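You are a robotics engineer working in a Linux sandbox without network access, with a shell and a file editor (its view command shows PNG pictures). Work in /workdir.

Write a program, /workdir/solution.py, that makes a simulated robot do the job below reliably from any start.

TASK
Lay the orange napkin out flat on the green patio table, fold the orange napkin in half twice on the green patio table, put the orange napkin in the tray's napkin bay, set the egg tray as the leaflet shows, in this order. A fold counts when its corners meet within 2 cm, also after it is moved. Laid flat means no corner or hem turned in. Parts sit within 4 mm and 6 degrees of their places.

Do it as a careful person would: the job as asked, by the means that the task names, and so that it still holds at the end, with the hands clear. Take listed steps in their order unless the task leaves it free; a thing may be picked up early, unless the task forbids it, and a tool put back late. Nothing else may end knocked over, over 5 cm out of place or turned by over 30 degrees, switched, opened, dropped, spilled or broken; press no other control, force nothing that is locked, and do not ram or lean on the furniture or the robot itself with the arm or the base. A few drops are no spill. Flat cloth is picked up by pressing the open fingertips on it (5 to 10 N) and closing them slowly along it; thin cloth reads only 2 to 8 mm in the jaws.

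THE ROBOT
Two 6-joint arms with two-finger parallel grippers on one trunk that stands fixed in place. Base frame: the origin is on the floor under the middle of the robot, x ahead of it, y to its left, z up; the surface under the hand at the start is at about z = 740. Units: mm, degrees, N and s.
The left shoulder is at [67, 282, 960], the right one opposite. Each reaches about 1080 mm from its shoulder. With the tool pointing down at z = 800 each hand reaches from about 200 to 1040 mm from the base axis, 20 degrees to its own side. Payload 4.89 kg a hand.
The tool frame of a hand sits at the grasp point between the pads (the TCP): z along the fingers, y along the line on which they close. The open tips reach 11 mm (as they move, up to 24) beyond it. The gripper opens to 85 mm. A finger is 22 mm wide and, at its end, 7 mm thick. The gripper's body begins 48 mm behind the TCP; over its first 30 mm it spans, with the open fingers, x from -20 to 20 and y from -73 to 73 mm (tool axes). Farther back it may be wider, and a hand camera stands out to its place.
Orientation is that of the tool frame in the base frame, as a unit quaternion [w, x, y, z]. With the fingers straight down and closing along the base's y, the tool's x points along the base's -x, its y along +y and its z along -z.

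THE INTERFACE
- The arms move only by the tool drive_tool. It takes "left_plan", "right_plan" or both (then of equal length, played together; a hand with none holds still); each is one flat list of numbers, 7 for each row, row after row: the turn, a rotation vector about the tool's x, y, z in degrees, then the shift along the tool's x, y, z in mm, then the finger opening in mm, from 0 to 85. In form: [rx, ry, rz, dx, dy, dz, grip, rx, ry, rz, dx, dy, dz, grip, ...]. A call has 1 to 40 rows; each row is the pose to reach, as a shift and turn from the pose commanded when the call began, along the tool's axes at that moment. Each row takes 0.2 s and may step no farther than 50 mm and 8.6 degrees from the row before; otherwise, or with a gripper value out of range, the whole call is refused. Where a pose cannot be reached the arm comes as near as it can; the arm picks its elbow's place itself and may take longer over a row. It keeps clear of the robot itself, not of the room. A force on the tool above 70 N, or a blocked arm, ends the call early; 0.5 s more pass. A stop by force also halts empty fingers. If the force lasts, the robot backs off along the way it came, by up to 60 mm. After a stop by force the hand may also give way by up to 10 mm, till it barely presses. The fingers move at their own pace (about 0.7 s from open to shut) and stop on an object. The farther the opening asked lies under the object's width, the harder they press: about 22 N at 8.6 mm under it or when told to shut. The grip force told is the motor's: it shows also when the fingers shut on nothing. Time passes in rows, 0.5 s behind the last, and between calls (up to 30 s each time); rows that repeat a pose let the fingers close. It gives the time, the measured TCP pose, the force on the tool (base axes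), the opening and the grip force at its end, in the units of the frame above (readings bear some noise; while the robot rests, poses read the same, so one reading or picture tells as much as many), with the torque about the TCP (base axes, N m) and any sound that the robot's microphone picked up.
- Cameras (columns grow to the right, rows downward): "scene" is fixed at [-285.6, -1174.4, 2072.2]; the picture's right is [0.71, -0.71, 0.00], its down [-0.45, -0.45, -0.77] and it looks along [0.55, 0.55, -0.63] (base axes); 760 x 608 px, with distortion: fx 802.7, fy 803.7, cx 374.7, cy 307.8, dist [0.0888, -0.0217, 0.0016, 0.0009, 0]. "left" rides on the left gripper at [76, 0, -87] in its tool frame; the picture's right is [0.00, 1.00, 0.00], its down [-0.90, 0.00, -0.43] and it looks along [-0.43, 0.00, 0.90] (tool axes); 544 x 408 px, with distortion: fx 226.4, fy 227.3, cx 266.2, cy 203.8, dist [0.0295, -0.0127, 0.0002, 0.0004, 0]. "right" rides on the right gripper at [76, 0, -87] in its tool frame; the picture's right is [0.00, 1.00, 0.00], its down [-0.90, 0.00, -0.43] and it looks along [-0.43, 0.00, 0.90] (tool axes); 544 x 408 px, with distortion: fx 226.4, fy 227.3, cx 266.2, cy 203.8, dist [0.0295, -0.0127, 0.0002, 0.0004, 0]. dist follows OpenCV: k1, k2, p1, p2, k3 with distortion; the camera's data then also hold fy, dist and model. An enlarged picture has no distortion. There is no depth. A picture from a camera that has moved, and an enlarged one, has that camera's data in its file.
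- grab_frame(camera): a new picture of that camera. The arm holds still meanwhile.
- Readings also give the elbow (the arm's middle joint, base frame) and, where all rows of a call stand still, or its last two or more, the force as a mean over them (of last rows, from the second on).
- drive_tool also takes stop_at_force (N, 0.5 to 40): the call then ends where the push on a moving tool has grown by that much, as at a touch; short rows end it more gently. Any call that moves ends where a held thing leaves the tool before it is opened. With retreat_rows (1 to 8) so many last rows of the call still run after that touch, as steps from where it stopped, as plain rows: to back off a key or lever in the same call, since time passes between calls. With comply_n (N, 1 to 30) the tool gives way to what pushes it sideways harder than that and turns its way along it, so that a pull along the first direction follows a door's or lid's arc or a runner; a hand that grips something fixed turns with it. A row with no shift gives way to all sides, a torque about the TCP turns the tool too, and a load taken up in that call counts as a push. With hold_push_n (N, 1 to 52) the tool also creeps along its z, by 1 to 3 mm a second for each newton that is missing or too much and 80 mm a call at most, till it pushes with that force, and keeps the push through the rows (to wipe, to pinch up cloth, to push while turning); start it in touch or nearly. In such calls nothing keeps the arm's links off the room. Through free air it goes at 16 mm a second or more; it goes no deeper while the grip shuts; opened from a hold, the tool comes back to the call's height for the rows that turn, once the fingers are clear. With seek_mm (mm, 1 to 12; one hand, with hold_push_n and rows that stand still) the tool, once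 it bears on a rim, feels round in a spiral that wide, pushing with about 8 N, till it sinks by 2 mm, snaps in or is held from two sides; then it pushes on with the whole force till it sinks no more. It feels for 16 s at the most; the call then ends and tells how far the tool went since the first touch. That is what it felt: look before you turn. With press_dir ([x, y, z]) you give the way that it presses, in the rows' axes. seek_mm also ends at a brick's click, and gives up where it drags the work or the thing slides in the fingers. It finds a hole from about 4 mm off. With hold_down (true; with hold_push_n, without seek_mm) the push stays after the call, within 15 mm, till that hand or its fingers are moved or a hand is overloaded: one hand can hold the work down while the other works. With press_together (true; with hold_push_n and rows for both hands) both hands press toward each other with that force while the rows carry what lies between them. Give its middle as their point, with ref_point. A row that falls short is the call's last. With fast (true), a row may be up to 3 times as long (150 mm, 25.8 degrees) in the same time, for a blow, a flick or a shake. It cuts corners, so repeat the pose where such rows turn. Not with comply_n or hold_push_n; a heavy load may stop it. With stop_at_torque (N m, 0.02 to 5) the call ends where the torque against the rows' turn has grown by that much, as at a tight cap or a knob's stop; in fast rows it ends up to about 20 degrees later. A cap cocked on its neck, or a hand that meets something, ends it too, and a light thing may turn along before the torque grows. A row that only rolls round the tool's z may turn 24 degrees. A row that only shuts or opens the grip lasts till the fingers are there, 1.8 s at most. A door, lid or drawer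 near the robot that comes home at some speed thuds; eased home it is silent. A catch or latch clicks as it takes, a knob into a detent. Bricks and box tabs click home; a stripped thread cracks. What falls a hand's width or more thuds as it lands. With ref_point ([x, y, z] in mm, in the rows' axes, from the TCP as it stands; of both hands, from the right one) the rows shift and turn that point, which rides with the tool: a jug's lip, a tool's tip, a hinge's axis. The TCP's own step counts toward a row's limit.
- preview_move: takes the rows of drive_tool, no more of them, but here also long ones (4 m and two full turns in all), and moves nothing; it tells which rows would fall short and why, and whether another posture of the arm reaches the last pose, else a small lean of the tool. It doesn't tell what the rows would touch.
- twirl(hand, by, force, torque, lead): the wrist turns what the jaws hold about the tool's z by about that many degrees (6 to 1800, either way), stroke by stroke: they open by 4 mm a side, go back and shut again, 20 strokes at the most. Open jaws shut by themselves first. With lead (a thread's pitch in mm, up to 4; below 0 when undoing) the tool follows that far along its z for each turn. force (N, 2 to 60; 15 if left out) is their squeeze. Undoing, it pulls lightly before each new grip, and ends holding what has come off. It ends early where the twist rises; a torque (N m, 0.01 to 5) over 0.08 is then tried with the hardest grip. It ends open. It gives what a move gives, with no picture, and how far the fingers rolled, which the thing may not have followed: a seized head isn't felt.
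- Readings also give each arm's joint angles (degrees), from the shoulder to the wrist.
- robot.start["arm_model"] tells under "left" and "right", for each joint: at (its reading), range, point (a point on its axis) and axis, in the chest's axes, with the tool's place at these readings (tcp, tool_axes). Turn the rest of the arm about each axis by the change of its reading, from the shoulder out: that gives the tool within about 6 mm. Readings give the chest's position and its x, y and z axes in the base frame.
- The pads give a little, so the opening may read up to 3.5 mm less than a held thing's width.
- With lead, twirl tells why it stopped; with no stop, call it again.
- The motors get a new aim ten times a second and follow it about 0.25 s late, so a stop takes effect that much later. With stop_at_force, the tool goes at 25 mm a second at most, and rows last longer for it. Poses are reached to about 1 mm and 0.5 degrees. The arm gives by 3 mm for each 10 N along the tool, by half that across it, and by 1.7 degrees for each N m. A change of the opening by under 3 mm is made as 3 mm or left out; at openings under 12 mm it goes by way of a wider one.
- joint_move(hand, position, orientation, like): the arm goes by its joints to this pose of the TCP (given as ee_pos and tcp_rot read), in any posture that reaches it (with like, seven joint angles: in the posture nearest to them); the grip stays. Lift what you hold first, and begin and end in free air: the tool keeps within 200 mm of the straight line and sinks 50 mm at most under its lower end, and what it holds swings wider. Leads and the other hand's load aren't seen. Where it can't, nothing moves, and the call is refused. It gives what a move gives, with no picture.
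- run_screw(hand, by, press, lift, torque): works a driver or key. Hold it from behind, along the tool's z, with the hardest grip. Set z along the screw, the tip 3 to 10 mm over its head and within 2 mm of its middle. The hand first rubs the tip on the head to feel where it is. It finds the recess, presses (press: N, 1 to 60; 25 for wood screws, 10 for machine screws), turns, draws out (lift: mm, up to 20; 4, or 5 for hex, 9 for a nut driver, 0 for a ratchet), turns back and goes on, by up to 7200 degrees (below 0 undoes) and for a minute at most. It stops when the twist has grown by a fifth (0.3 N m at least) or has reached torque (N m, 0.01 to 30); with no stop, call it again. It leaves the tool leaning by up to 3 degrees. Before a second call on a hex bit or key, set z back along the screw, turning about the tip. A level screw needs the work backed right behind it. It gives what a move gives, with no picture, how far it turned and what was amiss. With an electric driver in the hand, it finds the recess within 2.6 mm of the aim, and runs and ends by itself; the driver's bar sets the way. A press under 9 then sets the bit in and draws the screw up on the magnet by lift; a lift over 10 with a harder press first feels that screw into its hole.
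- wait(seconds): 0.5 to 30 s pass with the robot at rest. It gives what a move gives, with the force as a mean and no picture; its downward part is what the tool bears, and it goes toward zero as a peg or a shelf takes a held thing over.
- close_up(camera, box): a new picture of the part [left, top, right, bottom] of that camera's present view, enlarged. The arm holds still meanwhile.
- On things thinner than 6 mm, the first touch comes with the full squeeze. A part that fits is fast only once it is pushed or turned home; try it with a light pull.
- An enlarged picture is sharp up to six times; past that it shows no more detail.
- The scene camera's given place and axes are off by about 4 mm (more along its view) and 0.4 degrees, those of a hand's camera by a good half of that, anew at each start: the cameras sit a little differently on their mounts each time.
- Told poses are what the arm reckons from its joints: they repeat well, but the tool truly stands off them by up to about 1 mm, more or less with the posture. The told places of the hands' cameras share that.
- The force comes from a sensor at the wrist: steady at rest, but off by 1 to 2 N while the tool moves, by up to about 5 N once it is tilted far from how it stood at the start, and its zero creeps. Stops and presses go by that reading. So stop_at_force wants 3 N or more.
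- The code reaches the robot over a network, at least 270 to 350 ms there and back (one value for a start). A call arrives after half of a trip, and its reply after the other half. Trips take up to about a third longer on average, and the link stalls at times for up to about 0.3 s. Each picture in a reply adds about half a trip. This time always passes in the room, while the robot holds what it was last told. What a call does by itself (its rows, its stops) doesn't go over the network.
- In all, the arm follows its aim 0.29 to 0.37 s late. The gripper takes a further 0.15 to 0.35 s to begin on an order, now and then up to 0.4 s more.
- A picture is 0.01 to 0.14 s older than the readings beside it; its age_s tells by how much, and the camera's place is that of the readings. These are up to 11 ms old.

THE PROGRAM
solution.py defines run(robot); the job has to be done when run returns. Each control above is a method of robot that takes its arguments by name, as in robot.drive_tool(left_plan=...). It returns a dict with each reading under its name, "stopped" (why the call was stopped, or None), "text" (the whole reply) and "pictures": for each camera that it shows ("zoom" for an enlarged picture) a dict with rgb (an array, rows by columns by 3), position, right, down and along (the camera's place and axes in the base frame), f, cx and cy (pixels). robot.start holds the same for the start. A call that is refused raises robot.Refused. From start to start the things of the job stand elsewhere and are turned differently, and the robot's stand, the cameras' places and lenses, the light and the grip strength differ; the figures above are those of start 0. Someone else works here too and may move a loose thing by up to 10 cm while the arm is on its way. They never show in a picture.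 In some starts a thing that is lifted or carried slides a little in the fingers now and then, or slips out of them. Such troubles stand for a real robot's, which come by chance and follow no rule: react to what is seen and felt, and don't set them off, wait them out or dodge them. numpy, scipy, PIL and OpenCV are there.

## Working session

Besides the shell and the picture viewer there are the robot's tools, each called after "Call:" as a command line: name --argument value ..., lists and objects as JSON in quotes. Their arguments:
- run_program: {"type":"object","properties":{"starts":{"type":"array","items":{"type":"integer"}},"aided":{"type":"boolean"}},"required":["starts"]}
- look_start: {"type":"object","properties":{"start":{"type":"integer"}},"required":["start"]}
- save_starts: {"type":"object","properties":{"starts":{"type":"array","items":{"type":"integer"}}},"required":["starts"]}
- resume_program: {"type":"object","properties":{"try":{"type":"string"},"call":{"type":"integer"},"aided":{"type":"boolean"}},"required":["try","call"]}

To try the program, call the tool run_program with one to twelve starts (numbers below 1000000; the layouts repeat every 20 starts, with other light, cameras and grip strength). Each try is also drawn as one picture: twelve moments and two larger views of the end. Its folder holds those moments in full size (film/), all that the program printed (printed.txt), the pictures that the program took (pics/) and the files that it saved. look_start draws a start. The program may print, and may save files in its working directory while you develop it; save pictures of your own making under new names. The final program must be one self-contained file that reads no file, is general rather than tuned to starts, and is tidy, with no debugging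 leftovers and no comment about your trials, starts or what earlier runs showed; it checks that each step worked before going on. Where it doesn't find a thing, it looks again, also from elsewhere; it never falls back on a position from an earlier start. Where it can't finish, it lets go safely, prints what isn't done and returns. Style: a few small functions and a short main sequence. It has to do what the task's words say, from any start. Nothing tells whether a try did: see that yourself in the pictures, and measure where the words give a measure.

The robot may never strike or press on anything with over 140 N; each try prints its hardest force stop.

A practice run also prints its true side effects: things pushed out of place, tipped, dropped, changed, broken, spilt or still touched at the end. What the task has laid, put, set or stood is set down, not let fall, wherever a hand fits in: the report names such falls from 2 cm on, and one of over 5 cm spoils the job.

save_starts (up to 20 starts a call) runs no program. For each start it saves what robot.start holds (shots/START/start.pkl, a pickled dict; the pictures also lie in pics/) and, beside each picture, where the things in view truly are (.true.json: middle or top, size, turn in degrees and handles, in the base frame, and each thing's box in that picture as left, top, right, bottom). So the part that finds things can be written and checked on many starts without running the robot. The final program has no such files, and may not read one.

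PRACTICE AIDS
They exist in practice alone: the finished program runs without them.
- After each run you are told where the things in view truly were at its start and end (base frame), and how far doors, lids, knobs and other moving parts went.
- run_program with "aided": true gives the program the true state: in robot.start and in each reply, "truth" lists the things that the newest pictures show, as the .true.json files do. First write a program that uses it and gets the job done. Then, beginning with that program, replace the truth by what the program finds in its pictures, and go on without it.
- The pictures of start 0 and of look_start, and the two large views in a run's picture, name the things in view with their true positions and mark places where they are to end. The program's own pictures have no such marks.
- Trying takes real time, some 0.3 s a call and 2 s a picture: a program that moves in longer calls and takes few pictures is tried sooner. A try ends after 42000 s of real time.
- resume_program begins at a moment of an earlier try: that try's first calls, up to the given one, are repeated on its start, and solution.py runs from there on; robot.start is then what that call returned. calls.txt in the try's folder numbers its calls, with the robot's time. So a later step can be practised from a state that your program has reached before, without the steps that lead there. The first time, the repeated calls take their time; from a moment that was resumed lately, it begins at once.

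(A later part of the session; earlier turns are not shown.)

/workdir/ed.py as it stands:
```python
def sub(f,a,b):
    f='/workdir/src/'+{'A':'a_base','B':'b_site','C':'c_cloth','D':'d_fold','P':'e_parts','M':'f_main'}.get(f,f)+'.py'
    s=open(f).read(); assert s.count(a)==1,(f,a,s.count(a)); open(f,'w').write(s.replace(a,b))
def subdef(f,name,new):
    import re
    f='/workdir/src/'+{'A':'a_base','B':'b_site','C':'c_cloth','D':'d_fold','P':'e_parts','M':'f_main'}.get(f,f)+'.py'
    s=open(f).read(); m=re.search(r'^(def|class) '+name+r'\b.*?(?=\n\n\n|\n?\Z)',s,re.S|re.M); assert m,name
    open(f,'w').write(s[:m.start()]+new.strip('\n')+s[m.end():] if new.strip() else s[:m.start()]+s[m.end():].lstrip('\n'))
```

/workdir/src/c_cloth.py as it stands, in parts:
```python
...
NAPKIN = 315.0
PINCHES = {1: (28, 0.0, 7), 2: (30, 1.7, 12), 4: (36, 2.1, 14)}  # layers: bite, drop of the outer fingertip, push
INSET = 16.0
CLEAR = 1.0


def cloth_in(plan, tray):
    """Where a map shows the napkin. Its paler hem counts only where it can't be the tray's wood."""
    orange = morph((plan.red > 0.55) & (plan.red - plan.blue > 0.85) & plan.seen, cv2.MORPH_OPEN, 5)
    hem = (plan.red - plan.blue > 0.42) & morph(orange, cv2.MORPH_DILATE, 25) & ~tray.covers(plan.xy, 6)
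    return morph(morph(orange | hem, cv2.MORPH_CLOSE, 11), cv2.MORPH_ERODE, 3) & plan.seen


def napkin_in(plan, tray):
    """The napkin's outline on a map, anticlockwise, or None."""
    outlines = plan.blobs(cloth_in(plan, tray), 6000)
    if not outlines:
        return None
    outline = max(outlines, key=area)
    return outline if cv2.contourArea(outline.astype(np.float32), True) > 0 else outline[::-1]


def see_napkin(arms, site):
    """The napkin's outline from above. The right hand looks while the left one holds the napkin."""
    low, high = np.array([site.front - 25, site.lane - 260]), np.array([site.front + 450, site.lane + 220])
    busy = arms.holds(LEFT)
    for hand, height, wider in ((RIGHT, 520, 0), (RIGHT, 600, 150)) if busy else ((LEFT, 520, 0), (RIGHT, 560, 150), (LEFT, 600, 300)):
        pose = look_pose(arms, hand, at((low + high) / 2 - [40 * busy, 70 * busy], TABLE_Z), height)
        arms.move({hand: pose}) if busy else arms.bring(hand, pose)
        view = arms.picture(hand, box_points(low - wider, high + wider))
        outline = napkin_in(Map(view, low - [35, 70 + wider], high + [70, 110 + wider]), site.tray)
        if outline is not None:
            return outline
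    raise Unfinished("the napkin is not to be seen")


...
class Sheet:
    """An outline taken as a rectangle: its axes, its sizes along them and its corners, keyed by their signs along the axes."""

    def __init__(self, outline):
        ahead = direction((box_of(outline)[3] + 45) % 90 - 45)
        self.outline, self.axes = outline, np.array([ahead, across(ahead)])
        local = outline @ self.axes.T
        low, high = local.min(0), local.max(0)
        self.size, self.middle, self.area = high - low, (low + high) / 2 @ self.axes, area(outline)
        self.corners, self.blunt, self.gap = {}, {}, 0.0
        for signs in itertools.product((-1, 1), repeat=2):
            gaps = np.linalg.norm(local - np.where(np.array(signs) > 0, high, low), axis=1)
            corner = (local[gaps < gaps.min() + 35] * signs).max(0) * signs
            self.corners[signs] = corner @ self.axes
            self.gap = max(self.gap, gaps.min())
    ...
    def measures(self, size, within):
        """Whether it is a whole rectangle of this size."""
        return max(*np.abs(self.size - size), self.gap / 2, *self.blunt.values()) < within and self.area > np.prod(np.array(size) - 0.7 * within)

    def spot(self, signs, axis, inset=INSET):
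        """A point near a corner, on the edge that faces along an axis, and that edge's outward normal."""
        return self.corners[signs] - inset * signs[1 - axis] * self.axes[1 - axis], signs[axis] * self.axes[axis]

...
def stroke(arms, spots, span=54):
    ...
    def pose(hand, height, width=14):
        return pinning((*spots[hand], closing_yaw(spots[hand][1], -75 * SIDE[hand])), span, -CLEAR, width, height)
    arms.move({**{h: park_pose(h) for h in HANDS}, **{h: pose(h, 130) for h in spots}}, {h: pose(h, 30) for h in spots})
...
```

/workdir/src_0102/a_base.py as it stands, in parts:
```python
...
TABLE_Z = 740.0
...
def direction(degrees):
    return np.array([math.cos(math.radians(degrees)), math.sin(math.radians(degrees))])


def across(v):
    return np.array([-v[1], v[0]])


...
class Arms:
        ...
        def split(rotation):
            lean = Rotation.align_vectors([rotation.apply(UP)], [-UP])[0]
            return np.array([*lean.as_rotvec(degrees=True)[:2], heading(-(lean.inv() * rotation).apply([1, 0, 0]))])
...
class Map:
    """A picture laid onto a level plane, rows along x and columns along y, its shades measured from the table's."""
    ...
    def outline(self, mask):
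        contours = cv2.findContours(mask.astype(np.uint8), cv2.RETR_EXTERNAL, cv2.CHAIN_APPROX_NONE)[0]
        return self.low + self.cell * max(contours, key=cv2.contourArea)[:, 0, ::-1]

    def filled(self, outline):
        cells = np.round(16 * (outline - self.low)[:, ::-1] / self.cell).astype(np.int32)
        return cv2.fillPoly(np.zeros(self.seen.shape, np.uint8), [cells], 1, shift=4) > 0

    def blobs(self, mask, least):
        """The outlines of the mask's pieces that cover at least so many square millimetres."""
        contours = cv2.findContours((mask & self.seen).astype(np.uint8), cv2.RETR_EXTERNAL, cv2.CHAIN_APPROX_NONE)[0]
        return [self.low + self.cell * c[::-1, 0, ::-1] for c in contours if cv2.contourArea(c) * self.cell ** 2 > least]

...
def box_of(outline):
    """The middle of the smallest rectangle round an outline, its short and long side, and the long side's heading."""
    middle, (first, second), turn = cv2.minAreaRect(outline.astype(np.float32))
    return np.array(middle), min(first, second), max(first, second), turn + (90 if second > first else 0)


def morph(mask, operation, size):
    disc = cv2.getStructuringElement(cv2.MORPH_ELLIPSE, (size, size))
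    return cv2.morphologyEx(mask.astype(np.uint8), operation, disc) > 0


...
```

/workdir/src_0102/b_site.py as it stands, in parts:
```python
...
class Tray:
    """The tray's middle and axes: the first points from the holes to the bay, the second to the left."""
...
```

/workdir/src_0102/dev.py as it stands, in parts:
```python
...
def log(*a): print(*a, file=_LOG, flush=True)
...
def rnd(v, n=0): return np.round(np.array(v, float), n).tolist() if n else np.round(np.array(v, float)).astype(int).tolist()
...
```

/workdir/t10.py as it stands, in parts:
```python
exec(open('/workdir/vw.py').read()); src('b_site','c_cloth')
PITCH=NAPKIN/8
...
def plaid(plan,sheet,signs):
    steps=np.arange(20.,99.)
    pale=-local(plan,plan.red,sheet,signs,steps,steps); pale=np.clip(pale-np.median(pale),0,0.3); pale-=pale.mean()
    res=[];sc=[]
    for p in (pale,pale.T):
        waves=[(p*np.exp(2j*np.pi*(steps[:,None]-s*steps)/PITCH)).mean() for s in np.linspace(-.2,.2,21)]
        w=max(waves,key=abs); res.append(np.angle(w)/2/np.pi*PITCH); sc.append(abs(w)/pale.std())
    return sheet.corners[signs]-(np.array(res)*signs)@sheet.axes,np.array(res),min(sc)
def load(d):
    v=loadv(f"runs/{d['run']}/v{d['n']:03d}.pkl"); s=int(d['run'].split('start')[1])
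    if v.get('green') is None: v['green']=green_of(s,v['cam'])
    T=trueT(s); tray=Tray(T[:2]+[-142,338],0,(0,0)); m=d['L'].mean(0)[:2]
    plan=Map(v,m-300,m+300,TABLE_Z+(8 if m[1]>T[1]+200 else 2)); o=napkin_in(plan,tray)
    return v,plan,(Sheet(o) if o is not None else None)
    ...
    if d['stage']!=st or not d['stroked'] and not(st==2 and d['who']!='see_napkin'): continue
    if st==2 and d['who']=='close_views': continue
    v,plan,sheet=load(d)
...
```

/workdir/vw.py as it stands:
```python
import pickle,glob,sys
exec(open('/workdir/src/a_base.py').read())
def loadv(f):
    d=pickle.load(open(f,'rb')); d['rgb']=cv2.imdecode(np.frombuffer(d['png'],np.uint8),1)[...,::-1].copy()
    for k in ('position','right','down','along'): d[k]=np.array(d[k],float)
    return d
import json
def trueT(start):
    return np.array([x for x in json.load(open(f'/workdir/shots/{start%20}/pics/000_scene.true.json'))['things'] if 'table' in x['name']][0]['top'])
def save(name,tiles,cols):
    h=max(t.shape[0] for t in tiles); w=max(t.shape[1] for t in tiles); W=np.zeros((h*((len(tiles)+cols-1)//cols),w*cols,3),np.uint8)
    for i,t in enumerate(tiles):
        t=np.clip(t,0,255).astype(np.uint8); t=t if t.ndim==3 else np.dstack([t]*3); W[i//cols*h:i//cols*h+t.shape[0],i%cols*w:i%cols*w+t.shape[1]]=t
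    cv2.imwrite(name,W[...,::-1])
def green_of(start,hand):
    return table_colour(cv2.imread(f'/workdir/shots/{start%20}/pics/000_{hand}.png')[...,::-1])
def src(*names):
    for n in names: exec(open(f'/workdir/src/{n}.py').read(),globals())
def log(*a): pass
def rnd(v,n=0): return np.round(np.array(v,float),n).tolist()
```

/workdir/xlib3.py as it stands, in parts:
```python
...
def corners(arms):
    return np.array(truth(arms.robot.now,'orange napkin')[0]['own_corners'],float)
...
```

```bash
cd /workdir && python t10.py 2 | sed 's/_start//' | cut -c1-110 | awk '{print $NF, $0}' | sort -n | cut -d' ' -f2-
```

```text
031/18 204 bay [158, 157]  | off[4,-3] sc0.33 len[152,157] err[3,4] true[7,-5] z15 max 8
031/18 212 bay [158, 157]  | off[3,-2] sc0.33 len[153,157] err[3,3] true[7,-6] z13 max 9
031/5 155 nap [163, 163]  | off[1,-1] sc0.33 len[160,161] err[7,8] true[-2,-4] z13 max 9
031/5 169 bay [162, 159]  | off[2,-1] sc0.33 len[158,160] err[6,8] true[3,-2] z14 max 9
031/5 177 bay [162, 160]  | off[2,-0] sc0.33 len[158,161] err[4,8] true[1,-2] z13 max 9
030/3 175 bay [163, 158]  | off[6,6] sc0.34 len[157,150] err[-0,5] true[6,6] z12 max 10
030/19 170 bay [158, 158]  | off[-1,-2] sc0.32 len[159,159] err[5,3] true[4,-9] z8 max 11
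031/2 298 bay [166, 162]  | off[5,1] sc0.34 len[161,162] err[5,4] true[7,-0] z14 max 12
031/2 306 bay [168, 161]  | off[5,0] sc0.34 len[163,161] err[3,3] true[5,-1] z11 max 12
030/6 174 bay [162, 161]  | off[14,3] sc0.33 len[148,156] err[3,8] true[7,-3] z17 max 13
031/2 283 nap [169, 166]  | off[6,-0] sc0.34 len[161,164] err[7,5] true[6,-6] z13 max 13
030/18 224 bay [155, 159]  | off[-2,3] sc0.32 len[156,155] err[10,4] true[8,-9] z9 max 14
030/19 158 nap [164, 160]  | off[-3,-6] sc0.32 len[163,165] err[4,6] true[-1,-14] z7 max 14
031/12 218 bay [160, 161]  | off[15,-1] sc0.33 len[144,159] err[1,3] true[12,-4] z12 max 14
031/10 181 nap [169, 163]  | off[10,-0] sc0.34 len[158,161] err[5,9] true[9,-1] z16 max 15
031/10 203 bay [166, 160]  | off[12,3] sc0.34 len[154,157] err[4,6] true[14,3] z14 max 16
031/12 210 bay [159, 163]  | off[17,1] sc0.33 len[141,158] err[0,2] true[14,-3] z13 max 16
030/18 212 nap [161, 163]  | off[-4,-2] sc0.29 len[165,164] err[9,6] true[3,-15] z10 max 17
030/6 162 nap [164, 164]  | off[13,5] sc0.31 len[146,159] err[3,8] true[3,-7] z15 max 17
031/10 195 bay [166, 158]  | off[12,-0] sc0.33 len[154,158] err[5,8] true[15,5] z16 max 17
031/12 195 nap [164, 161]  | off[19,3] sc0.30 len[140,156] err[-0,2] true[15,-5] z12 max 18
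031/13 263 nap [164, 164]  | off[-18,8] sc0.32 len[179,153] err[38,8] true[16,4] z15 max 18
031/13 277 bay [166, 162]  | off[-18,2] sc0.33 len[182,159] err[38,8] true[18,1] z14 max 18
031/13 285 bay [170, 160]  | off[-19,3] sc0.32 len[186,156] err[38,8] true[18,2] z13 max 18
031/7 238 nap [166, 162]  | off[13,4] sc0.33 len[148,158] err[8,8] true[18,-7] z10 max 20
030/0 223 bay [165, 168]  | off[3,12] sc0.32 len[157,156] err[9,5] true[8,-2] z7 max 21
031/7 252 bay [164, 157]  | off[17,-1] sc0.33 len[146,157] err[6,4] true[22,-11] z9 max 24
031/7 260 bay [162, 159]  | off[18,-2] sc0.33 len[143,158] err[6,5] true[22,-10] z9 max 24
030/0 211 nap [162, 172]  | off[-2,16] sc0.33 len[162,156] err[10,4] true[4,-8] z9 max 25
030/5 317 bay [165, 162]  | off[8,12] sc0.33 len[155,149] err[4,14] true[-7,16] z30 max 26
018/1 235 bay [166, 160]  | off[-2,17] sc0.33 len[163,142] err[5,1] true[-16,18] z8 max 29
018/10 335 bay [162, 165]  | off[4,18] sc0.31 len[158,147] err[0,11] true[3,29] z17 max 29
018/0 374 bay [156, 164]  | off[-2,18] sc0.29 len[158,147] err[3,13] true[-6,29] z14 max 30
018/7 197 bay [169, 168]  | off[-20,19] sc0.27 len[189,148] err[30,13] true[-7,28] z11 max 30
030/9 203 nap [170, 177]  | off[1,2] sc0.32 len[169,170] err[13,5] true[1,-24] z7 max 31
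018/0 183 bay [176, 165]  | off[18,12] sc0.30 len[157,151] err[8,9] true[15,15] z3 max 33
018/7 202 bay [169, 171]  | off[-19,-14] sc0.27 len[188,185] err[27,51] true[-8,30] z5 max 33
030/16 268 nap [176, 167]  | off[-9,-8] sc0.27 len[185,175] err[19,24] true[-7,-20] z11 max 33
031/8 269 nap [175, 162]  | off[-6,-3] sc0.31 len[180,165] err[43,27] true[5,9] z13 max 36
018/0 188 bay [177, 165]  | off[-19,10] sc0.31 len[196,151] err[49,10] true[17,17] z5 max 37
018/1 230 bay [159, 165]  | off[4,-3] sc0.28 len[152,166] err[14,40] true[7,36] z19 max 37
018/19 164 bay [168, 171]  | off[-7,-11] sc0.27 len[175,182] err[8,42] true[-29,22] z9 max 37
031/8 283 bay [175, 160]  | off[-4,1] sc0.30 len[178,160] err[40,27] true[7,9] z14 max 37
031/8 291 bay [176, 160]  | off[-5,-1] sc0.29 len[179,160] err[41,28] true[6,11] z13 max 37
018/0 369 bay [156, 164]  | off[1,15] sc0.28 len[154,149] err[2,24] true[-5,38] z17 max 38
018/19 159 bay [162, 170]  | off[-7,-13] sc0.27 len[169,183] err[9,46] true[-24,29] z16 max 38
031/9 229 bay [162, 180]  | off[4,-15] sc0.30 len[158,195] err[5,40] true[10,4] z2 max 38
030/13 195 nap [165, 176]  | off[-4,-0] sc0.32 len[166,172] err[14,4] true[3,-35] z7 max 39
031/9 215 nap [163, 182]  | off[9,-11] sc0.29 len[154,193] err[-0,41] true[9,6] z1 max 39
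018/12 332 bay [160, 161]  | off[13,-9] sc0.22 len[146,167] err[13,49] true[11,35] z24 max 40
030/9 336 nap [163, 177]  | off[8,4] sc0.33 len[152,172] err[5,-1] true[14,-37] z7 max 40
018/10 330 bay [163, 164]  | off[5,18] sc0.27 len[157,146] err[2,23] true[7,40] z19 max 41
030/5 305 nap [165, 165]  | off[1,8] sc0.35 len[161,155] err[7,9] true[-13,-27] z16 max 41
031/9 243 bay [167, 178]  | off[3,-16] sc0.30 len[161,195] err[3,39] true[8,3] z1 max 41
031/9 251 bay [178, 179]  | off[2,-16] sc0.30 len[171,195] err[3,40] true[7,4] z1 max 41
018/12 337 bay [162, 164]  | off[10,-4] sc0.26 len[148,167] err[13,45] true[9,29] z16 max 43
[ 8.5  12.53  2.44 -0.03  0.3  17.   14.25 22.61] [40.23 45.86  9.63  8.87  0.06  8.2  39.83 43.97]
030/13 207 bay [162, 177]  | off[-2,7] sc0.33 len[160,169] err[13,0] true[11,-36] z4 max 44
018/18 275 bay [184, 168]  | off[-5,-18] sc0.29 len[190,186] err[4,50] true[-30,30] z11 max 45
030/12 276 nap [151, 164]  | off[9,-1] sc0.28 len[141,160] err[22,10] true[27,-7] z1 max 45
018/18 270 bay [173, 171]  | off[-10,-12] sc0.27 len[183,183] err[8,56] true[-19,41] z15 max 48
030/12 288 bay [160, 162]  | off[18,1] sc0.29 len[141,157] err[9,6] true[26,-10] z1 max 48
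018/13 144 bay [165, 161]  | off[-3,-16] sc0.33 len[168,177] err[1,51] true[-39,37] z16 max 54
031/16 214 bay [162, 156]  | off[3,8] sc0.14 len[157,147] err[18,54] true[25,49] z16 max 61
031/16 222 bay [162, 157]  | off[3,8] sc0.14 len[158,147] err[18,52] true[24,48] z15 max 62
031/16 200 nap [163, 161]  | off[1,-2] sc0.16 len[158,163] err[22,64] true[25,45] z15 max 63
018/13 149 bay [202, 172]  | off[-4,-11] sc0.33 len[206,179] err[7,45] true[-74,12] z24 max 75
018/19 383 bay [148, 233]  | off[-13,-15] sc0.10 len[142,240] err[51,107] true[38,23] z34 max 132
018/6 158 bay [141, 244]  | off[1,-19] sc08 len[131,261] err[-4,129] true[-8,25] z13 max 139
018/19 388 bay [143, 237]  | off[-5,-1] sc06 len[145,225] err[40,102] true[20,32] z35 max 145
030/3 163 nap [162, 161]  | off[5,1] sc0.25 len[152,158] err[91,123] true[95,116] z4 max 150
018/6 163 bay [156, 238]  | off[-19,12] sc0.23 len[173,196] err[23,56] true[-20,17] z11 max 151
031/1 212 bay [164, 160]  | off[6,-0] sc0.28 len[155,160] err[111,109] true[120,98] z5 max 158
031/1 220 bay [163, 160]  | off[6,-0] sc0.28 len[155,160] err[112,110] true[120,99] z5 max 159
031/18 190 nap [163, 157]  | off[3,-9] sc0.21 len[156,166] err[110,140] true[115,116] z6 max 166
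031/1 198 nap [163, 164]  | off[1,3] sc0.26 len[158,159] err[116,127] true[118,115] z15 max 174
018/16 205 bay [160, 156]  | off[-3,1] sc0.18 len[163,155] err[109,142] true[104,141] z22 max 175
018/16 200 bay [162, 156]  | off[-2,1] sc0.18 len[163,154] err[109,140] true[106,141] z28 max 177
018/2 167 bay [149, 166]  | off[10,1] sc0.25 len[138,163] err[141,133] true[152,119] z7 max 193
018/2 162 bay [151, 165]  | off[10,4] sc0.25 len[138,161] err[142,130] true[154,118] z7 max 194
018/2 316 bay [146, 175]  | off[4,-1] sc0.30 len[140,176] err[140,157] true[144,139] z-1 max 200
018/2 311 bay [150, 176]  | off[-14,-6] sc0.29 len[164,181] err[161,170] true[147,152] z3 max 211
```

```bash
cd /workdir && cat > t11.py <<'E'
__name__='x'; exec(open('/workdir/t10.py').read())
rows=[]
for d in pickle.load(open('ds.pkl','rb')):
    if d['stage']!=2 or d['who']=='close_views' or not d['stroked']: continue
    v,plan,sheet=load(d)
    if sheet is None or not sheet.measures((157.5,157.5),20): continue
    L=d['L']; mx=max(np.linalg.norm((a-b)[:2]) for a in L for b in L)
    sc=[plaid(plan,sheet,s)[2] for s in sheet.corners]
    bright=plan.light+plan.red
    inner=morph(plan.filled(sheet.outline),cv2.MORPH_ERODE,45)
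    hat=cv2.morphologyEx(bright,cv2.MORPH_BLACKHAT,cv2.getStructuringElement(cv2.MORPH_ELLIPSE,(9,9)))[inner]
    rows.append((mx,f"{d['run'].replace('_start','/')}:{d['n']} {d['who'][4:7]} sc{rnd(np.array(sc)*100)} dark {(hat>.1).sum()} {(hat>.2).sum()} {(hat>.3).sum()} max {mx:.0f}".replace('.0','')))
for r in sorted(rows):
    if r[0]<27 and ' nap ' in r[1] or r[0]>44 or not ' 0 0 ' in r[1]: print(r[1])
E
python t11.py
```

```text
031/5:155 nap sc[33, 33, 34, 33] dark 0 0 0 max 9
031/2:283 nap sc[34, 34, 35, 34] dark 0 0 0 max 13
030/19:158 nap sc[32, 32, 33, 33] dark 0 0 0 max 14
031/10:181 nap sc[34, 34, 34, 34] dark 0 0 0 max 15
030/18:212 nap sc[29, 32, 30, 30] dark 0 0 0 max 17
030/6:162 nap sc[31, 33, 31, 32] dark 17 0 0 max 17
031/12:195 nap sc[30, 31, 32, 31] dark 8 0 0 max 18
031/13:263 nap sc[32, 31, 29, 30] dark 5 0 0 max 18
031/7:238 nap sc[33, 33, 33, 32] dark 16 0 0 max 20
030/0:211 nap sc[33, 31, 33, 33] dark 49 1 0 max 25
018/10:335 bay sc[31, 32, 32, 31] dark 108 10 9 max 29
018/0:374 bay sc[29, 33, 28, 32] dark 301 102 28 max 30
018/7:197 bay sc[27, 31, 32, 30] dark 91 45 17 max 30
018/7:202 bay sc[27, 31, 33, 31] dark 31 4 0 max 33
018/19:164 bay sc[27, 31, 32, 31] dark 35 32 23 max 37
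018/1:230 bay sc[28, 31, 31, 32] dark 347 224 131 max 37
018/19:159 bay sc[27, 31, 31, 30] dark 135 32 8 max 38
018/0:369 bay sc[28, 32, 28, 32] dark 451 263 120 max 38
018/12:332 bay sc[22, 34, 27, 29] dark 563 354 208 max 40
018/10:330 bay sc[27, 33, 32, 32] dark 285 113 21 max 41
018/12:337 bay sc[26, 33, 27, 31] dark 400 191 132 max 43
030/12:276 nap sc[28, 32, 31, 32] dark 0 0 0 max 45
030/12:288 bay sc[29, 33, 33, 32] dark 1 0 0 max 48
018/13:144 bay sc[33, 32, 32, 30] dark 50 0 0 max 54
031/16:200 nap sc[16, 20, 18, 25] dark 639 107 0 max 63
030/3:163 nap sc[25, 19, 27, 16] dark 1065 483 143 max 150
031/1:212 bay sc[28, 19, 28, 27] dark 1239 619 292 max 158
031/1:220 bay sc[28, 20, 27, 26] dark 1289 627 262 max 159
031/18:190 nap sc[21, 16, 13, 16] dark 1081 387 154 max 166
031/1:198 nap sc[26, 13, 10, 11] dark 1301 587 307 max 174
018/16:205 bay sc[18, 23, 13, 21] dark 1134 642 360 max 175
018/16:200 bay sc[18, 24, 14, 20] dark 1130 680 400 max 177
018/2:167 bay sc[25, 15, 14, 27] dark 850 572 358 max 193
018/2:162 bay sc[25, 15, 14, 27] dark 859 589 392 max 194
018/2:316 bay sc[30, 18, 15, 22] dark 692 429 285 max 200
018/2:311 bay sc[29, 19, 17, 22] dark 624 374 252 max 211
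```

```bash
cd /workdir && cat > w4.py <<'E'
import re,glob,sys,ast,numpy as np
def parse(run):
    out=[]
    for l in open(run+'/log.txt'):
        m=re.match(r'#(\d+) (\S+)',l)
        if not m: 
            if out and l.startswith('   corner'): out[-1]['note']=l.strip()
            continue
        k=re.search(r'(\[\[.*\]\])',l)
        out.append(dict(n=int(m[1]),who=m[2],c=np.array(ast.literal_eval(k[1]),float) if k else None,h={h:(np.array(ast.literal_eval('['+p+']')),float(w)) for h,p,w in re.findall(r'([LR])\[([^\]]*)\] F\[[^\]]*\] w(\S+)',l)},line=l))
    return out
s=lambda v:','.join('%d'%round(x) for x in v)
for run in sorted(glob.glob('runs/03[01]_start*')):
    E=parse(run)
    for i,e in enumerate(E):
        if e['who']!='slip_off' or E[i-1]['who']!='swing': continue
        j=max(k for k in range(i) if E[k]['who']=='see_napkin' and E[k]['c'] is not None and 'close_up' in E[k]['line']); c0=E[j]['c']
        ax=0 if np.ptp(c0[:,0])>200 else 1
        if str(ax)!=sys.argv[1]: continue
        sw=[k for k in range(j,i) if E[k]['who']=='swing']
        if len(sw)<3: continue
        cp=E[sw[0]-1]['c']; c135=E[sw[1]]['c']; c180=E[sw[2]]['c']; rel=E[i+1]['c']
        fin=[k for k in range(i,len(E)) if E[k]['who']=='see_napkin' and 'close_up' in E[k]['line']]
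        fin=E[fin[min(1,len(fin)-1)]]['c'] if fin else rel
        o=np.argsort(c0[:,ax]); low,top=list(o[:2]),list(o[2:]); txt=''
        if ax==0:
            low.sort(key=lambda j:c0[j,1]); top.sort(key=lambda j:c0[j,1]); prs=zip('RL',low,top)
        else:
            low.sort(key=lambda j:c0[j,2]); top.sort(key=lambda j:c0[j,2]); prs=[(min(E[sw[0]]['h'],key=lambda h:E[sw[0]]['h'][h][0][0]),low[0],top[0])]
        for h,a,b in prs:
            g=E[sw[0]-1]['h'].get(h) or [e['h'][h] for e in E[j:sw[0]] if e['who']=='pinch' and h in e['h']][-1]
            t=E[sw[2]]['h'][h][0]; S=315-(g[0][ax]-cp[a,ax]); S0=c0[b,ax]-g[0][ax]
            txt+=f" |{h} pinch {s((cp-c0)[a,:2])} sw {s((c135-cp)[a,:2])} end {s((fin-c135)[a,:2])} s {S0:.0f}/{S:.0f} zc{cp[b,2]-740:.0f} tcp-hem {t[ax]-rel[b,ax]:.0f}>{t[ax]-fin[b,ax]:.0f} e {s((fin[b]-fin[a])[:2])}"
            if ax: txt+=f" inset {g[0][0]-c0[b,0]:.0f} -> {t[0]-fin[b,0]:.0f} tcp-L1 {s(t[:2]-c135[a,:2])}"
        print(run[5:].replace('_start','/'),txt)
E
python w4.py 0; python w4.py 1
```

```text
030/0  |R pinch 3,0 sw -4,1 end -6,-2 s 24/35 zc19 tcp-hem 2>4 e 2,1 |L pinch 3,-1 sw 2,-1 end 0,1 s 25/29 zc21 tcp-hem 6>6 e 1,-1
030/10  |R pinch 3,3 sw 3,0 end -1,16 s 23/30 zc4 tcp-hem 0>40 e -32,30 |L pinch 5,1 sw -4,-1 end -40,14 s 16/30 zc20 tcp-hem 6>21 e 25,-1
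030/12  |R pinch 6,-2 sw 4,1 end -27,4 s 26/36 zc0 tcp-hem -40>-13 e 46,4 |L pinch 5,-1 sw -5,0 end -18,3 s 26/36 zc14 tcp-hem -45>-28 e 54,-5
030/12  |R pinch 5,-2 sw 1,1 end 4,1 s 27/42 zc16 tcp-hem -18>-7 e 10,7 |L pinch 1,-1 sw -2,0 end -25,-2 s 17/33 zc11 tcp-hem -28>5 e 29,-2
030/13  |R pinch 6,-2 sw -6,0 end -5,-1 s 22/32 zc2 tcp-hem -2>6 e 5,7 |L pinch 4,-2 sw 2,-1 end -7,4 s 24/40 zc4 tcp-hem 1>11 e -4,0
030/16  |R pinch 2,1 sw -3,0 end -36,-13 s 26/31 zc8 tcp-hem 2>36 e 11,1 |L pinch 3,1 sw 0,0 end -7,-14 s 24/38 zc3 tcp-hem -2>14 e 1,-3
030/18  |R pinch 2,0 sw 0,0 end 0,0 s 28/31 zc4 tcp-hem 1>7 e -2,-3 |L pinch 5,1 sw 0,0 end -4,-3 s 15/32 zc0 tcp-hem -6>8 e 5,-10
030/19  |R pinch 4,2 sw 0,0 end -21,3 s 27/37 zc10 tcp-hem 4>30 e -4,2 |L pinch 6,2 sw 1,0 end 4,1 s 23/36 zc11 tcp-hem 2>1 e 1,-5
030/3  |R pinch 4,1 sw 1,1 end 2,1 s 24/30 zc10 tcp-hem 1>6 e -1,3 |L pinch 6,1 sw -2,0 end -5,3 s 28/32 zc0 tcp-hem -7>7 e 5,2
030/5  |R pinch 6,1 sw 2,1 end -28,-20 s 19/40 zc10 tcp-hem -4>37 e -10,-17 |L pinch 6,1 sw -2,-1 end 2,-15 s 22/28 zc0 tcp-hem -2>4 e 3,2
030/6  |R pinch 3,-1 sw 3,0 end -3,1 s 20/32 zc1 tcp-hem 7>17 e -6,6 |L pinch 1,-1 sw -3,-1 end 0,1 s 22/27 zc11 tcp-hem 4>10 e -7,-9
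030/9  |R pinch 6,-2 sw -6,1 end -7,-4 s 19/29 zc18 tcp-hem 1>13 e 0,2 |L pinch 3,-2 sw 5,-1 end -15,5 s 18/34 zc10 tcp-hem 21>24 e -12,-5
030/9  |R pinch 8,-4 sw -1,0 end -5,-1 s 20/30 zc15 tcp-hem 6>9 e 2,-2 |L pinch 5,-4 sw 2,-1 end -21,4 s 18/38 zc11 tcp-hem 31>32 e -15,-8
031/1  |R pinch 3,0 sw 0,0 end 2,-2 s 16/24 zc12 tcp-hem 2>5 e 1,3 |L pinch 0,-1 sw 0,0 end -4,-1 s 19/25 zc11 tcp-hem 6>15 e -7,-7
031/10  |R pinch 3,3 sw 3,1 end -1,-1 s 24/34 zc4 tcp-hem 7>12 e -3,5 |L pinch 4,2 sw -3,0 end -1,-1 s 24/33 zc21 tcp-hem 7>8 e -1,-4
031/12  |R pinch 4,1 sw 4,1 end -11,3 s 28/39 zc6 tcp-hem 14>16 e -2,4 |L pinch 3,1 sw -5,0 end -1,5 s 28/31 zc2 tcp-hem -5>6 e 4,-3
031/13  |R pinch 5,3 sw 0,0 end -2,-1 s 26/30 zc11 tcp-hem 3>11 e -2,9 |L pinch 7,2 sw 0,0 end -4,2 s 24/36 zc5 tcp-hem 2>14 e -6,-4
031/16  |R pinch -1,1 sw -7,1 end -5,0 s 22/35 zc6 tcp-hem -5>10 e 7,5 |L pinch 3,1 sw 5,-1 end 0,1 s 27/32 zc3 tcp-hem 6>11 e -5,-3
031/18  |R pinch 4,-2 sw 0,0 end 2,-2 s 22/38 zc9 tcp-hem 0>0 e 3,1 |L pinch -1,-2 sw 0,0 end 1,0 s 18/40 zc17 tcp-hem 12>14 e -3,-12
031/2  |R pinch 1,1 sw 2,1 end -2,0 s 22/33 zc2 tcp-hem 4>16 e -6,4 |L pinch 2,2 sw -1,0 end 0,-2 s 26/30 zc16 tcp-hem 14>13 e -2,-7
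031/4  |R pinch 2,2 sw 1,1 end -5,0 s 28/33 zc24 tcp-hem 30>33 e -23,5 |L pinch 6,2 sw -2,0 end 1,1 s 29/37 zc22 tcp-hem 21>24 e -16,-8
031/5  |R pinch 1,1 sw 2,1 end -12,-1 s 22/28 zc11 tcp-hem 13>25 e -8,0 |L pinch 1,0 sw -3,0 end -13,1 s 17/24 zc14 tcp-hem 4>20 e 0,-4
031/7  |R pinch 3,2 sw -3,0 end -2,-2 s 28/34 zc2 tcp-hem -3>6 e 3,1 |L pinch 6,2 sw 2,0 end -21,2 s 26/36 zc11 tcp-hem 31>41 e -15,-13
031/8  |R pinch 16,-7 sw 3,0 end -5,-1 s 27/54 zc7 tcp-hem 12>32 e -28,4 |L pinch 5,-9 sw 0,0 end 0,3 s 29/35 zc1 tcp-hem -36>27 e -18,-8
031/9  |R pinch 2,1 sw 0,0 end 0,4 s 20/31 zc9 tcp-hem -11>-10 e 15,2 |L pinch 4,0 sw 1,0 end -24,7 s 18/32 zc7 tcp-hem 4>19 e 5,-2
030/0  |L pinch 5,3 sw 0,0 end -1,-9 s 21/29 zc0 tcp-hem 4>23 e 5,-7 inset 28 -> 16 tcp-L1 20,7
030/12  |L pinch 2,4 sw 0,-1 end -15,-24 s 23/33 zc11 tcp-hem 12>41 e 28,-2 inset 29 -> 8 tcp-L1 20,15
030/13  |L pinch 4,5 sw 0,0 end 0,-8 s 17/25 zc16 tcp-hem 6>50 e 5,-35 inset 19 -> 16 tcp-L1 21,7
030/16  |L pinch 3,0 sw 0,0 end 0,-7 s 14/45 zc3 tcp-hem -12>40 e -7,-20 inset 9 -> 29 tcp-L1 22,14
030/18  |L pinch 0,0 sw 0,0 end 0,-3 s 17/31 zc18 tcp-hem 3>24 e 4,-15 inset 5 -> 17 tcp-L1 21,6
030/19  |L pinch 3,1 sw 0,0 end -1,-3 s 30/36 zc1 tcp-hem -13>24 e -2,-14 inset 23 -> 24 tcp-L1 21,7
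030/3  |L pinch 2,6 sw 0,0 end 0,-1 s 24/28 zc0 tcp-hem -111>-111 e 95,116 inset 25 -> -75 tcp-L1 20,4
030/5  |L pinch 1,0 sw 0,0 end -1,-16 s 21/63 zc2 tcp-hem -12>39 e -7,-29 inset 24 -> 19 tcp-L1 11,-6
030/6  |L pinch 4,1 sw 0,0 end 0,-1 s 25/25 zc0 tcp-hem -3>12 e 3,-7 inset 19 -> 13 tcp-L1 16,4
030/9  |L pinch 5,6 sw 0,0 end -1,-6 s 20/29 zc22 tcp-hem 12>41 e -13,-28 inset 25 -> 37 tcp-L1 23,7
030/9  |L pinch 4,5 sw 0,0 end 2,-15 s 16/28 zc9 tcp-hem 10>30 e 5,-9 inset 29 -> 14 tcp-L1 20,6
031/1  |L pinch 2,0 sw 0,0 end -3,0 s 21/31 zc3 tcp-hem -110>-108 e 112,121 inset 12 -> -95 tcp-L1 14,13
031/10  |R pinch 2,4 sw 0,0 end 2,-5 s 21/29 zc6 tcp-hem 2>22 e 8,-1 inset 22 -> 0 tcp-L1 10,16
031/12  |L pinch -1,4 sw 0,0 end -6,-8 s 25/26 zc0 tcp-hem 4>27 e 15,-4 inset 22 -> 6 tcp-L1 14,15
031/13  |L pinch 4,3 sw -2,5 end -7,-6 s 27/26 zc2 tcp-hem -4>15 e 16,4 inset 15 -> 7 tcp-L1 16,13
031/16  |L pinch 5,1 sw -1,4 end -3,-3 s 31/30 zc4 tcp-hem -33>-26 e 28,44 inset 14 -> -8 tcp-L1 17,15
031/18  |L pinch 2,3 sw 0,0 end 0,0 s 14/29 zc8 tcp-hem 7>18 e 2,-6 inset 22 -> 10 tcp-L1 12,12
031/2  |R pinch 1,0 sw 0,0 end 3,-19 s 23/29 zc14 tcp-hem 11>36 e 12,-5 inset 21 -> 2 tcp-L1 17,12
031/5  |L pinch -1,5 sw 0,0 end -7,-11 s 25/31 zc0 tcp-hem 0>22 e 7,-3 inset 22 -> 17 tcp-L1 17,8
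031/7  |R pinch 5,5 sw -1,1 end -3,-4 s 13/29 zc9 tcp-hem 20>31 e 5,-13 inset 22 -> 11 tcp-L1 13,14
031/8  |R pinch 2,0 sw 1,-1 end -3,-1 s 26/35 zc8 tcp-hem 5>5 e 35,7 inset 1 -> -16 tcp-L1 16,11
031/9  |L pinch 0,4 sw 0,0 end 0,-1 s 15/23 zc15 tcp-hem 6>35 e 32,-22 inset 20 -> -16 tcp-L1 16,12
```

```bash
cd /workdir && cat > t12.py <<'E'
__name__='x'; exec(open('/workdir/t10.py').read())
rows=[]
for d in pickle.load(open('ds.pkl','rb')):
    if d['stage']!=0 or not d['stroked'] or d['run'][:3]=='018': continue
    v,plan,sheet=load(d)
    hull=cv2.convexHull(sheet.outline.astype(np.float32)); dent=max(cv2.pointPolygonTest(hull,tuple(p),True) for p in sheet.outline[::4])
    P=[plaid(plan,sheet,s) for s in sheet.corners]
    rows.append((dent,f"{d['run'].replace('_start','/')}:{d['n']} op{d['op']} z{rnd(d['L'][:,2]-741)} {rnd(sheet.size)} a{sheet.area/315**2:.3f} g{sheet.gap:.0f} b{max(sheet.blunt.values()):.0f} dent {dent:.0f} sc{min(p[2] for p in P)*100:.0f} off {min(p[1].min() for p in P):.0f}".replace('.0,',',').replace('.0]',']').replace(', ',',')))
for r in sorted(rows): print(r[1])
E
python t12.py
```

```text
030/16:155 op0.99 z[0,0,13,0] [317,316] a0.976 g9 b6 dent 3 sc32 off -6
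031/8:198 op0.99 z[9,12,0,0] [316,313] a0.972 g10 b6 dent 3 sc30 off -6
031/4:261 op0.98 z[0,0,6,0] [313,315] a0.969 g11 b11 dent 3 sc32 off -4
031/1:106 op0.98 z[2,10,5,0] [321,318] a1.003 g8 b5 dent 4 sc32 off -2
031/4:267 op0.97 z[0,0,6,0] [314,315] a0.969 g8 b8 dent 4 sc33 off -4
030/12:98 op1.0 z[0,0,11,1] [317,319] a0.991 g7 b5 dent 4 sc32 off -5
030/19:98 op0.97 z[0,4,11,8] [317,318] a0.983 g11 b6 dent 4 sc33 off -5
030/9:276 op1.0 z[0,9,12,8] [321,320] a1.011 g9 b9 dent 4 sc32 off -4
031/13:88 op0.99 z[13,0,0,0] [322,316] a0.985 g13 b12 dent 5 sc32 off -6
030/9:271 op1.0 z[0,9,12,8] [321,320] a1.010 g12 b12 dent 5 sc32 off -5
031/13:165 op0.97 z[3,10,5,0] [318,317] a0.975 g19 b18 dent 5 sc32 off -3
030/16:133 op0.98 z[12,11,7,0] [315,314] a0.966 g10 b6 dent 5 sc31 off -7
031/18:84 op0.98 z[4,8,12,0] [317,314] a0.973 g9 b6 dent 5 sc32 off -3
030/3:102 op0.98 z[1,9,0,0] [317,316] a0.982 g9 b6 dent 5 sc33 off -5
031/5:84 op0.99 z[5,8,12,0] [319,317] a0.994 g8 b6 dent 5 sc32 off -3
030/13:128 op0.98 z[3,0,11,13] [319,317] a0.985 g10 b8 dent 5 sc32 off -3
030/9:249 op0.98 z[0,11,0,0] [322,319] a0.999 g13 b13 dent 5 sc33 off -8
031/4:178 op0.98 z[0,6,14,0] [312,318] a0.962 g13 b7 dent 5 sc32 off -5
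031/13:155 op0.96 z[7,10,5,0] [318,316] a0.973 g19 b19 dent 5 sc32 off -4
031/4:239 op0.98 z[7,10,0,0] [316,313] a0.964 g10 b7 dent 5 sc32 off -7
031/7:168 op0.98 z[7,2,6,0] [320,319] a0.998 g8 b5 dent 5 sc33 off -3
030/10:116 op0.97 z[1,10,13,2] [321,316] a0.990 g9 b9 dent 5 sc32 off -4
030/9:138 op0.98 z[0,10,2,8] [320,320] a0.999 g13 b11 dent 5 sc31 off -3
030/13:123 op0.98 z[3,0,11,9] [320,317] a0.979 g21 b19 dent 5 sc32 off -3
030/16:128 op0.97 z[12,11,7,0] [316,313] a0.959 g20 b20 dent 5 sc31 off -6
030/6:102 op0.98 z[0,12,4,0] [320,318] a0.992 g8 b7 dent 5 sc32 off -8
030/10:111 op0.97 z[1,10,11,2] [321,316] a0.988 g14 b14 dent 5 sc32 off -3
031/13:187 op0.98 z[0,3,4,0] [319,318] a0.989 g19 b18 dent 5 sc33 off -4
030/13:93 op0.99 z[11,4,0,0] [321,315] a0.983 g19 b19 dent 5 sc32 off -7
030/9:143 op0.98 z[0,10,2,7] [321,320] a1.000 g12 b9 dent 6 sc31 off -4
030/9:244 op0.98 z[0,11,0,0] [322,318] a0.997 g13 b12 dent 6 sc33 off -8
031/4:134 op0.97 z[0,7,10,0] [315,315] a0.959 g12 b6 dent 6 sc32 off -4
031/9:111 op0.96 z[0,10,0,0] [320,320] a0.989 g13 b13 dent 6 sc33 off -8
030/16:323 op0.91 z[9,16,11,14] [315,293] a0.891 g10 b8 dent 6 sc31 off -4
030/13:101 op0.99 z[12,3,0,0] [322,315] a0.983 g20 b20 dent 6 sc32 off -5
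031/9:117 op0.97 z[0,10,0,0] [323,317] a0.989 g13 b13 dent 6 sc33 off -8
031/4:124 op0.96 z[0,7,13,0] [315,314] a0.952 g26 b21 dent 6 sc31 off -3
030/18:126 op0.97 z[1,1,0,4] [318,312] a0.967 g11 b11 dent 6 sc32 off -3
031/2:190 op0.93 z[4,9,6,7] [309,314] a0.942 g10 b5 dent 6 sc31 off -14
031/10:110 op0.97 z[1,10,12,0] [317,316] a0.979 g10 b6 dent 6 sc33 off -3
031/13:193 op0.98 z[0,3,4,0] [318,317] a0.992 g7 b5 dent 6 sc33 off -5
031/8:93 op0.96 z[0,8,9,1] [315,313] a0.954 g13 b6 dent 6 sc28 off -5
030/5:209 op0.98 z[0,0,0,4] [320,319] a0.987 g21 b7 dent 6 sc32 off -16
030/12:204 op0.98 z[3,11,14,8] [316,314] a0.976 g7 b4 dent 6 sc32 off -7
030/12:182 op0.97 z[2,11,0,0] [317,313] a0.960 g10 b5 dent 7 sc29 off -4
031/12:125 op0.98 z[0,11,0,1] [317,317] a0.981 g6 b4 dent 7 sc32 off -7
030/18:131 op0.97 z[1,1,0,4] [318,312] a0.966 g11 b11 dent 7 sc32 off -4
031/2:212 op0.97 z[1,9,3,0] [317,318] a0.976 g8 b4 dent 7 sc32 off -3
030/5:201 op0.96 z[0,2,0,4] [319,314] a0.970 g20 b10 dent 7 sc32 off -15
031/16:115 op0.98 z[0,1,4,0] [317,318] a0.971 g12 b4 dent 8 sc29 off -4
030/9:116 op0.97 z[0,9,0,8] [323,318] a0.989 g15 b12 dent 9 sc33 off -6
030/0:151 op0.97 z[9,9,5,0] [320,314] a0.973 g7 b6 dent 9 sc33 off -4
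031/16:93 op0.96 z[9,8,10,1] [318,311] a0.955 g8 b6 dent 9 sc31 off -5
030/5:179 op0.96 z[7,21,1,8] [319,320] a0.983 g17 b15 dent 9 sc32 off -14
031/8:115 op0.97 z[0,10,8,0] [316,316] a0.964 g9 b7 dent 9 sc31 off -7
030/9:111 op0.97 z[0,9,0,8] [323,318] a0.988 g15 b13 dent 10 sc33 off -5
030/5:174 op0.95 z[8,18,1,8] [320,318] a0.969 g20 b17 dent 10 sc31 off -12
031/8:137 op0.96 z[0,9,12,0] [313,317] a0.963 g7 b4 dent 10 sc30 off -6
031/8:159 op0.97 z[0,10,8,0] [313,318] a0.955 g9 b6 dent 11 sc31 off -6
031/4:200 op0.96 z[0,11,11,0] [314,316] a0.955 g8 b5 dent 12 sc33 off -8
031/4:156 op0.95 z[0,11,12,0] [312,317] a0.950 g8 b8 dent 12 sc32 off -9
031/9:139 op0.97 z[0,11,11,7] [318,321] a0.990 g14 b13 dent 13 sc32 off -3
031/9:145 op0.98 z[0,11,11,12] [318,321] a0.992 g7 b6 dent 13 sc32 off -4
031/12:103 op0.93 z[0,8,2,11] [321,313] a0.915 g31 b5 dent 19 sc27 off -4
031/2:172 op0.91 z[0,9,0,8] [315,316] a0.910 g24 b7 dent 20 sc13 off -6
031/2:166 op0.91 z[0,9,0,8] [314,316] a0.908 g23 b9 dent 20 sc12 off -7
031/12:97 op0.92 z[0,10,5,11] [313,319] a0.904 g23 b7 dent 26 sc15 off -5
```

```bash
cd /workdir && cp -r src src_0430 && cat > p1.py <<'E'
from ed import *
subdef('C','napkin_in','''def napkin_in(plan, tray):
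    """The napkin on a map, or None."""
    outlines = plan.blobs(cloth_in(plan, tray), 6000)
    if not outlines:
        return None
    outline = max(outlines, key=area)
    return Sheet(plan, outline if cv2.contourArea(outline.astype(np.float32), True) > 0 else outline[::-1])
''')
sub('C','''    """The napkin's outline from above. The right''','''    """The napkin from above. The right''')
sub('C','''        outline = napkin_in(Map(view, low - [35, 70 + wider], high + [70, 110 + wider]), site.tray)
        if outline is not None:
            return outline
''','''        sheet = napkin_in(Map(view, low - [35, 70 + wider], high + [70, 110 + wider]), site.tray)
        if sheet:
            return sheet
''')
sub('C','''    """An outline taken as a rectangle: its axes, its sizes along them and its corners, keyed by their signs along the axes."""

    def __init__(self, outline):
        ahead = direction((box_of(outline)[3] + 45) % 90 - 45)
        self.outline, self.axes = outline, np.array([ahead, across(ahead)])
''','''    """The napkin's anticlockwise outline on a map, taken as a rectangle with axes, sizes and corners, keyed by their signs."""

    def __init__(self, plan, outline):
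        ahead = direction((box_of(outline)[3] + 45) % 90 - 45)
        self.plan, self.outline, self.axes = plan, outline, np.array([ahead, across(ahead)])
''')
sub('C','''    def spot(self, signs, axis, inset=INSET):''','''    def checks(self, signs):
        """How far inside a corner the top layer ends along each axis, going by its checks, and how regular these are."""
        steps = np.arange(20.0, 99.0)
        xy = self.corners[signs] - np.stack(np.meshgrid(steps, steps, indexing="ij"), -1) * signs @ self.axes
        red = cv2.remap(self.plan.red, ((xy - self.plan.low) / self.plan.cell)[..., ::-1].astype(np.float32), None, cv2.INTER_LINEAR)
        pale = np.clip(np.median(red) - red, 0, 0.3)
        pale = (pale - pale.mean()) / max(pale.std(), 1e-3)
        waves = [max(((lines * np.exp(2j * np.pi * (steps[:, None] - slant * steps) / CHECK)).mean()
                      for slant in np.linspace(-0.2, 0.2, 21)), key=abs) for lines in (pale, pale.T)]
        return np.angle(waves) / (2 * np.pi) * CHECK, np.abs(waves).min()

    def neat(self, folds, slack=0):
        """Whether it lies smooth after so many folds, with nothing turned in and the top layer's corners on the others."""
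        size, tops = STAGES[folds]
        hull = cv2.convexHull(self.outline.astype(np.float32))
        dent = max(cv2.pointPolygonTest(hull, tuple(point), True) for point in self.outline[::4])
        checks = {signs: self.checks(signs) for signs in self.corners}
        short = np.array([checks[signs][0] for signs in tops])
        log('   neat', folds, 'dent', round(dent), 'short', rnd(short), 'sc', rnd([100 * c[1] for c in checks.values()]))
        faults = (*np.abs(self.size - size) - 8, *(self.size - short.min(0) - size - 13), dent - 10, max(self.blunt.values()) - 11,
                  *np.abs(short - 2.5).flat - np.float64(12.5))
        return max(faults) < slack and min(regular for _, regular in checks.values()) > 0.24

    def spot(self, signs, axis, inset=INSET):''')
sub('C','''INSET = 16.0
CLEAR = 1.0
''','''CHECK = NAPKIN / 8
INSET = 16.0
STAGES = (((318, 318), ((-1, -1), (-1, 1), (1, -1), (1, 1))),  # after each fold: the outline's size and the corners with a hem on top
          ((162, 321), ((-1, -1), (-1, 1))),
          ((162, 162), ((-1, -1),)))
''')
sub('C','span, -CLEAR, width','span, -1.0, width')
E
PYTHONPATH=. python p1.py && cat > t13.py <<'E'
exec(open('/workdir/vw.py').read()); src('b_site','c_cloth')
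last=[]
def log(*a): last[:]=a
for st in range(3):
  rows=[]
  for d in pickle.load(open('ds.pkl','rb')):
    if d['stage']!=st or not d['stroked'] or d['who']=='close_views' or d['run'][:3]=='018' and st<2: continue
    v=loadv(f"runs/{d['run']}/v{d['n']:03d}.pkl"); s=int(d['run'].split('start')[1])
    if v.get('green') is None: v['green']=green_of(s,v['cam'])
    T=trueT(s); tray=Tray(T[:2]+[-142,338],0,(0,0)); L=d['L']; m=L.mean(0)[:2]
    sheet=napkin_in(Map(v,m-300,m+300,TABLE_Z+(8 if m[1]>T[1]+200 else 0)),tray)
    if not sheet: continue
    need=next((k for k in range(0,8) if sheet.neat(st,k)),9)
    q=d['op'] if st==0 else max(np.linalg.norm((L[1]-L[0])[:2]),np.linalg.norm((L[2]-L[3])[:2])) if st==1 else max(np.linalg.norm((a-b)[:2]) for a in L for b in L)
    rows.append((round(q,2) if st==0 else round(q),need,d['run'].replace('_start','/')+':%d'%d['n']))
  rows.sort(); print('stage',st)
  print(' '.join(f'{q}:{n}' for q,n,_ in rows if q<70))
  print('  false accept',[r for r in rows if r[1]==0 and (r[0]<.95 if st==0 else r[0]>(13,19)[st-1])],'false reject',[r for r in rows if r[1]>0 and st and r[0]<(11,16)[st-1]])
E
python t13.py
```

```text
stage 0
0.91:9 0.91:9 0.91:9 0.92:9 0.93:3 0.93:9 0.95:3 0.95:6 0.96:0 0.96:1 0.96:1 0.96:2 0.96:2 0.96:5 0.96:6 0.96:9 0.96:9 0.97:0 0.97:0 0.97:0 0.97:0 0.97:0 0.97:0 0.97:0 0.97:0 0.97:1 0.97:1 0.97:2 0.97:2 0.97:2 0.97:2 0.97:2 0.97:4 0.97:4 0.97:9 0.97:9 0.98:0 0.98:0 0.98:0 0.98:0 0.98:0 0.98:0 0.98:0 0.98:0 0.98:0 0.98:0 0.98:0 0.98:0 0.98:0 0.98:0 0.98:0 0.98:0 0.98:2 0.98:2 0.98:4 0.98:6 0.98:9 0.98:9 0.99:0 0.99:0 0.99:0 0.99:0 0.99:9 0.99:9 1.0:0 1.0:0 1.0:0
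  false accept [] false reject []
stage 1
2:0 5:0 5:0 5:0 6:0 7:0 8:0 9:0 9:0 9:0 10:0 11:0 11:0 11:0 12:0 13:0 15:2 17:0 20:3 20:5 24:9 28:3 29:9 44:9 54:9
  false accept [(17, 0, '030/9:303')] false reject []
stage 2
8:0 9:0 9:0 9:0 9:0 10:1 11:0 12:0 12:0 13:0 13:0 14:0 14:0 14:1 15:0 16:1 16:2 17:0 17:0 17:1 18:9 18:9 18:9 18:9 20:0 21:5 24:3 24:4 25:3 26:9 29:2 29:3 30:3 30:9 31:9 33:9 33:9 33:9 36:7 37:3 37:9 37:9 37:9 37:9 38:1 38:9 38:9 39:7 39:9 40:9 40:9 41:1 41:3 41:9 41:9 43:7 44:7 45:5 45:9 48:4 48:9 54:6 61:9 62:9 63:9
  false accept [(20, 0, '031/7:238')] false reject [(10, 1, '030/3:175'), (14, 1, '031/12:218')]
```

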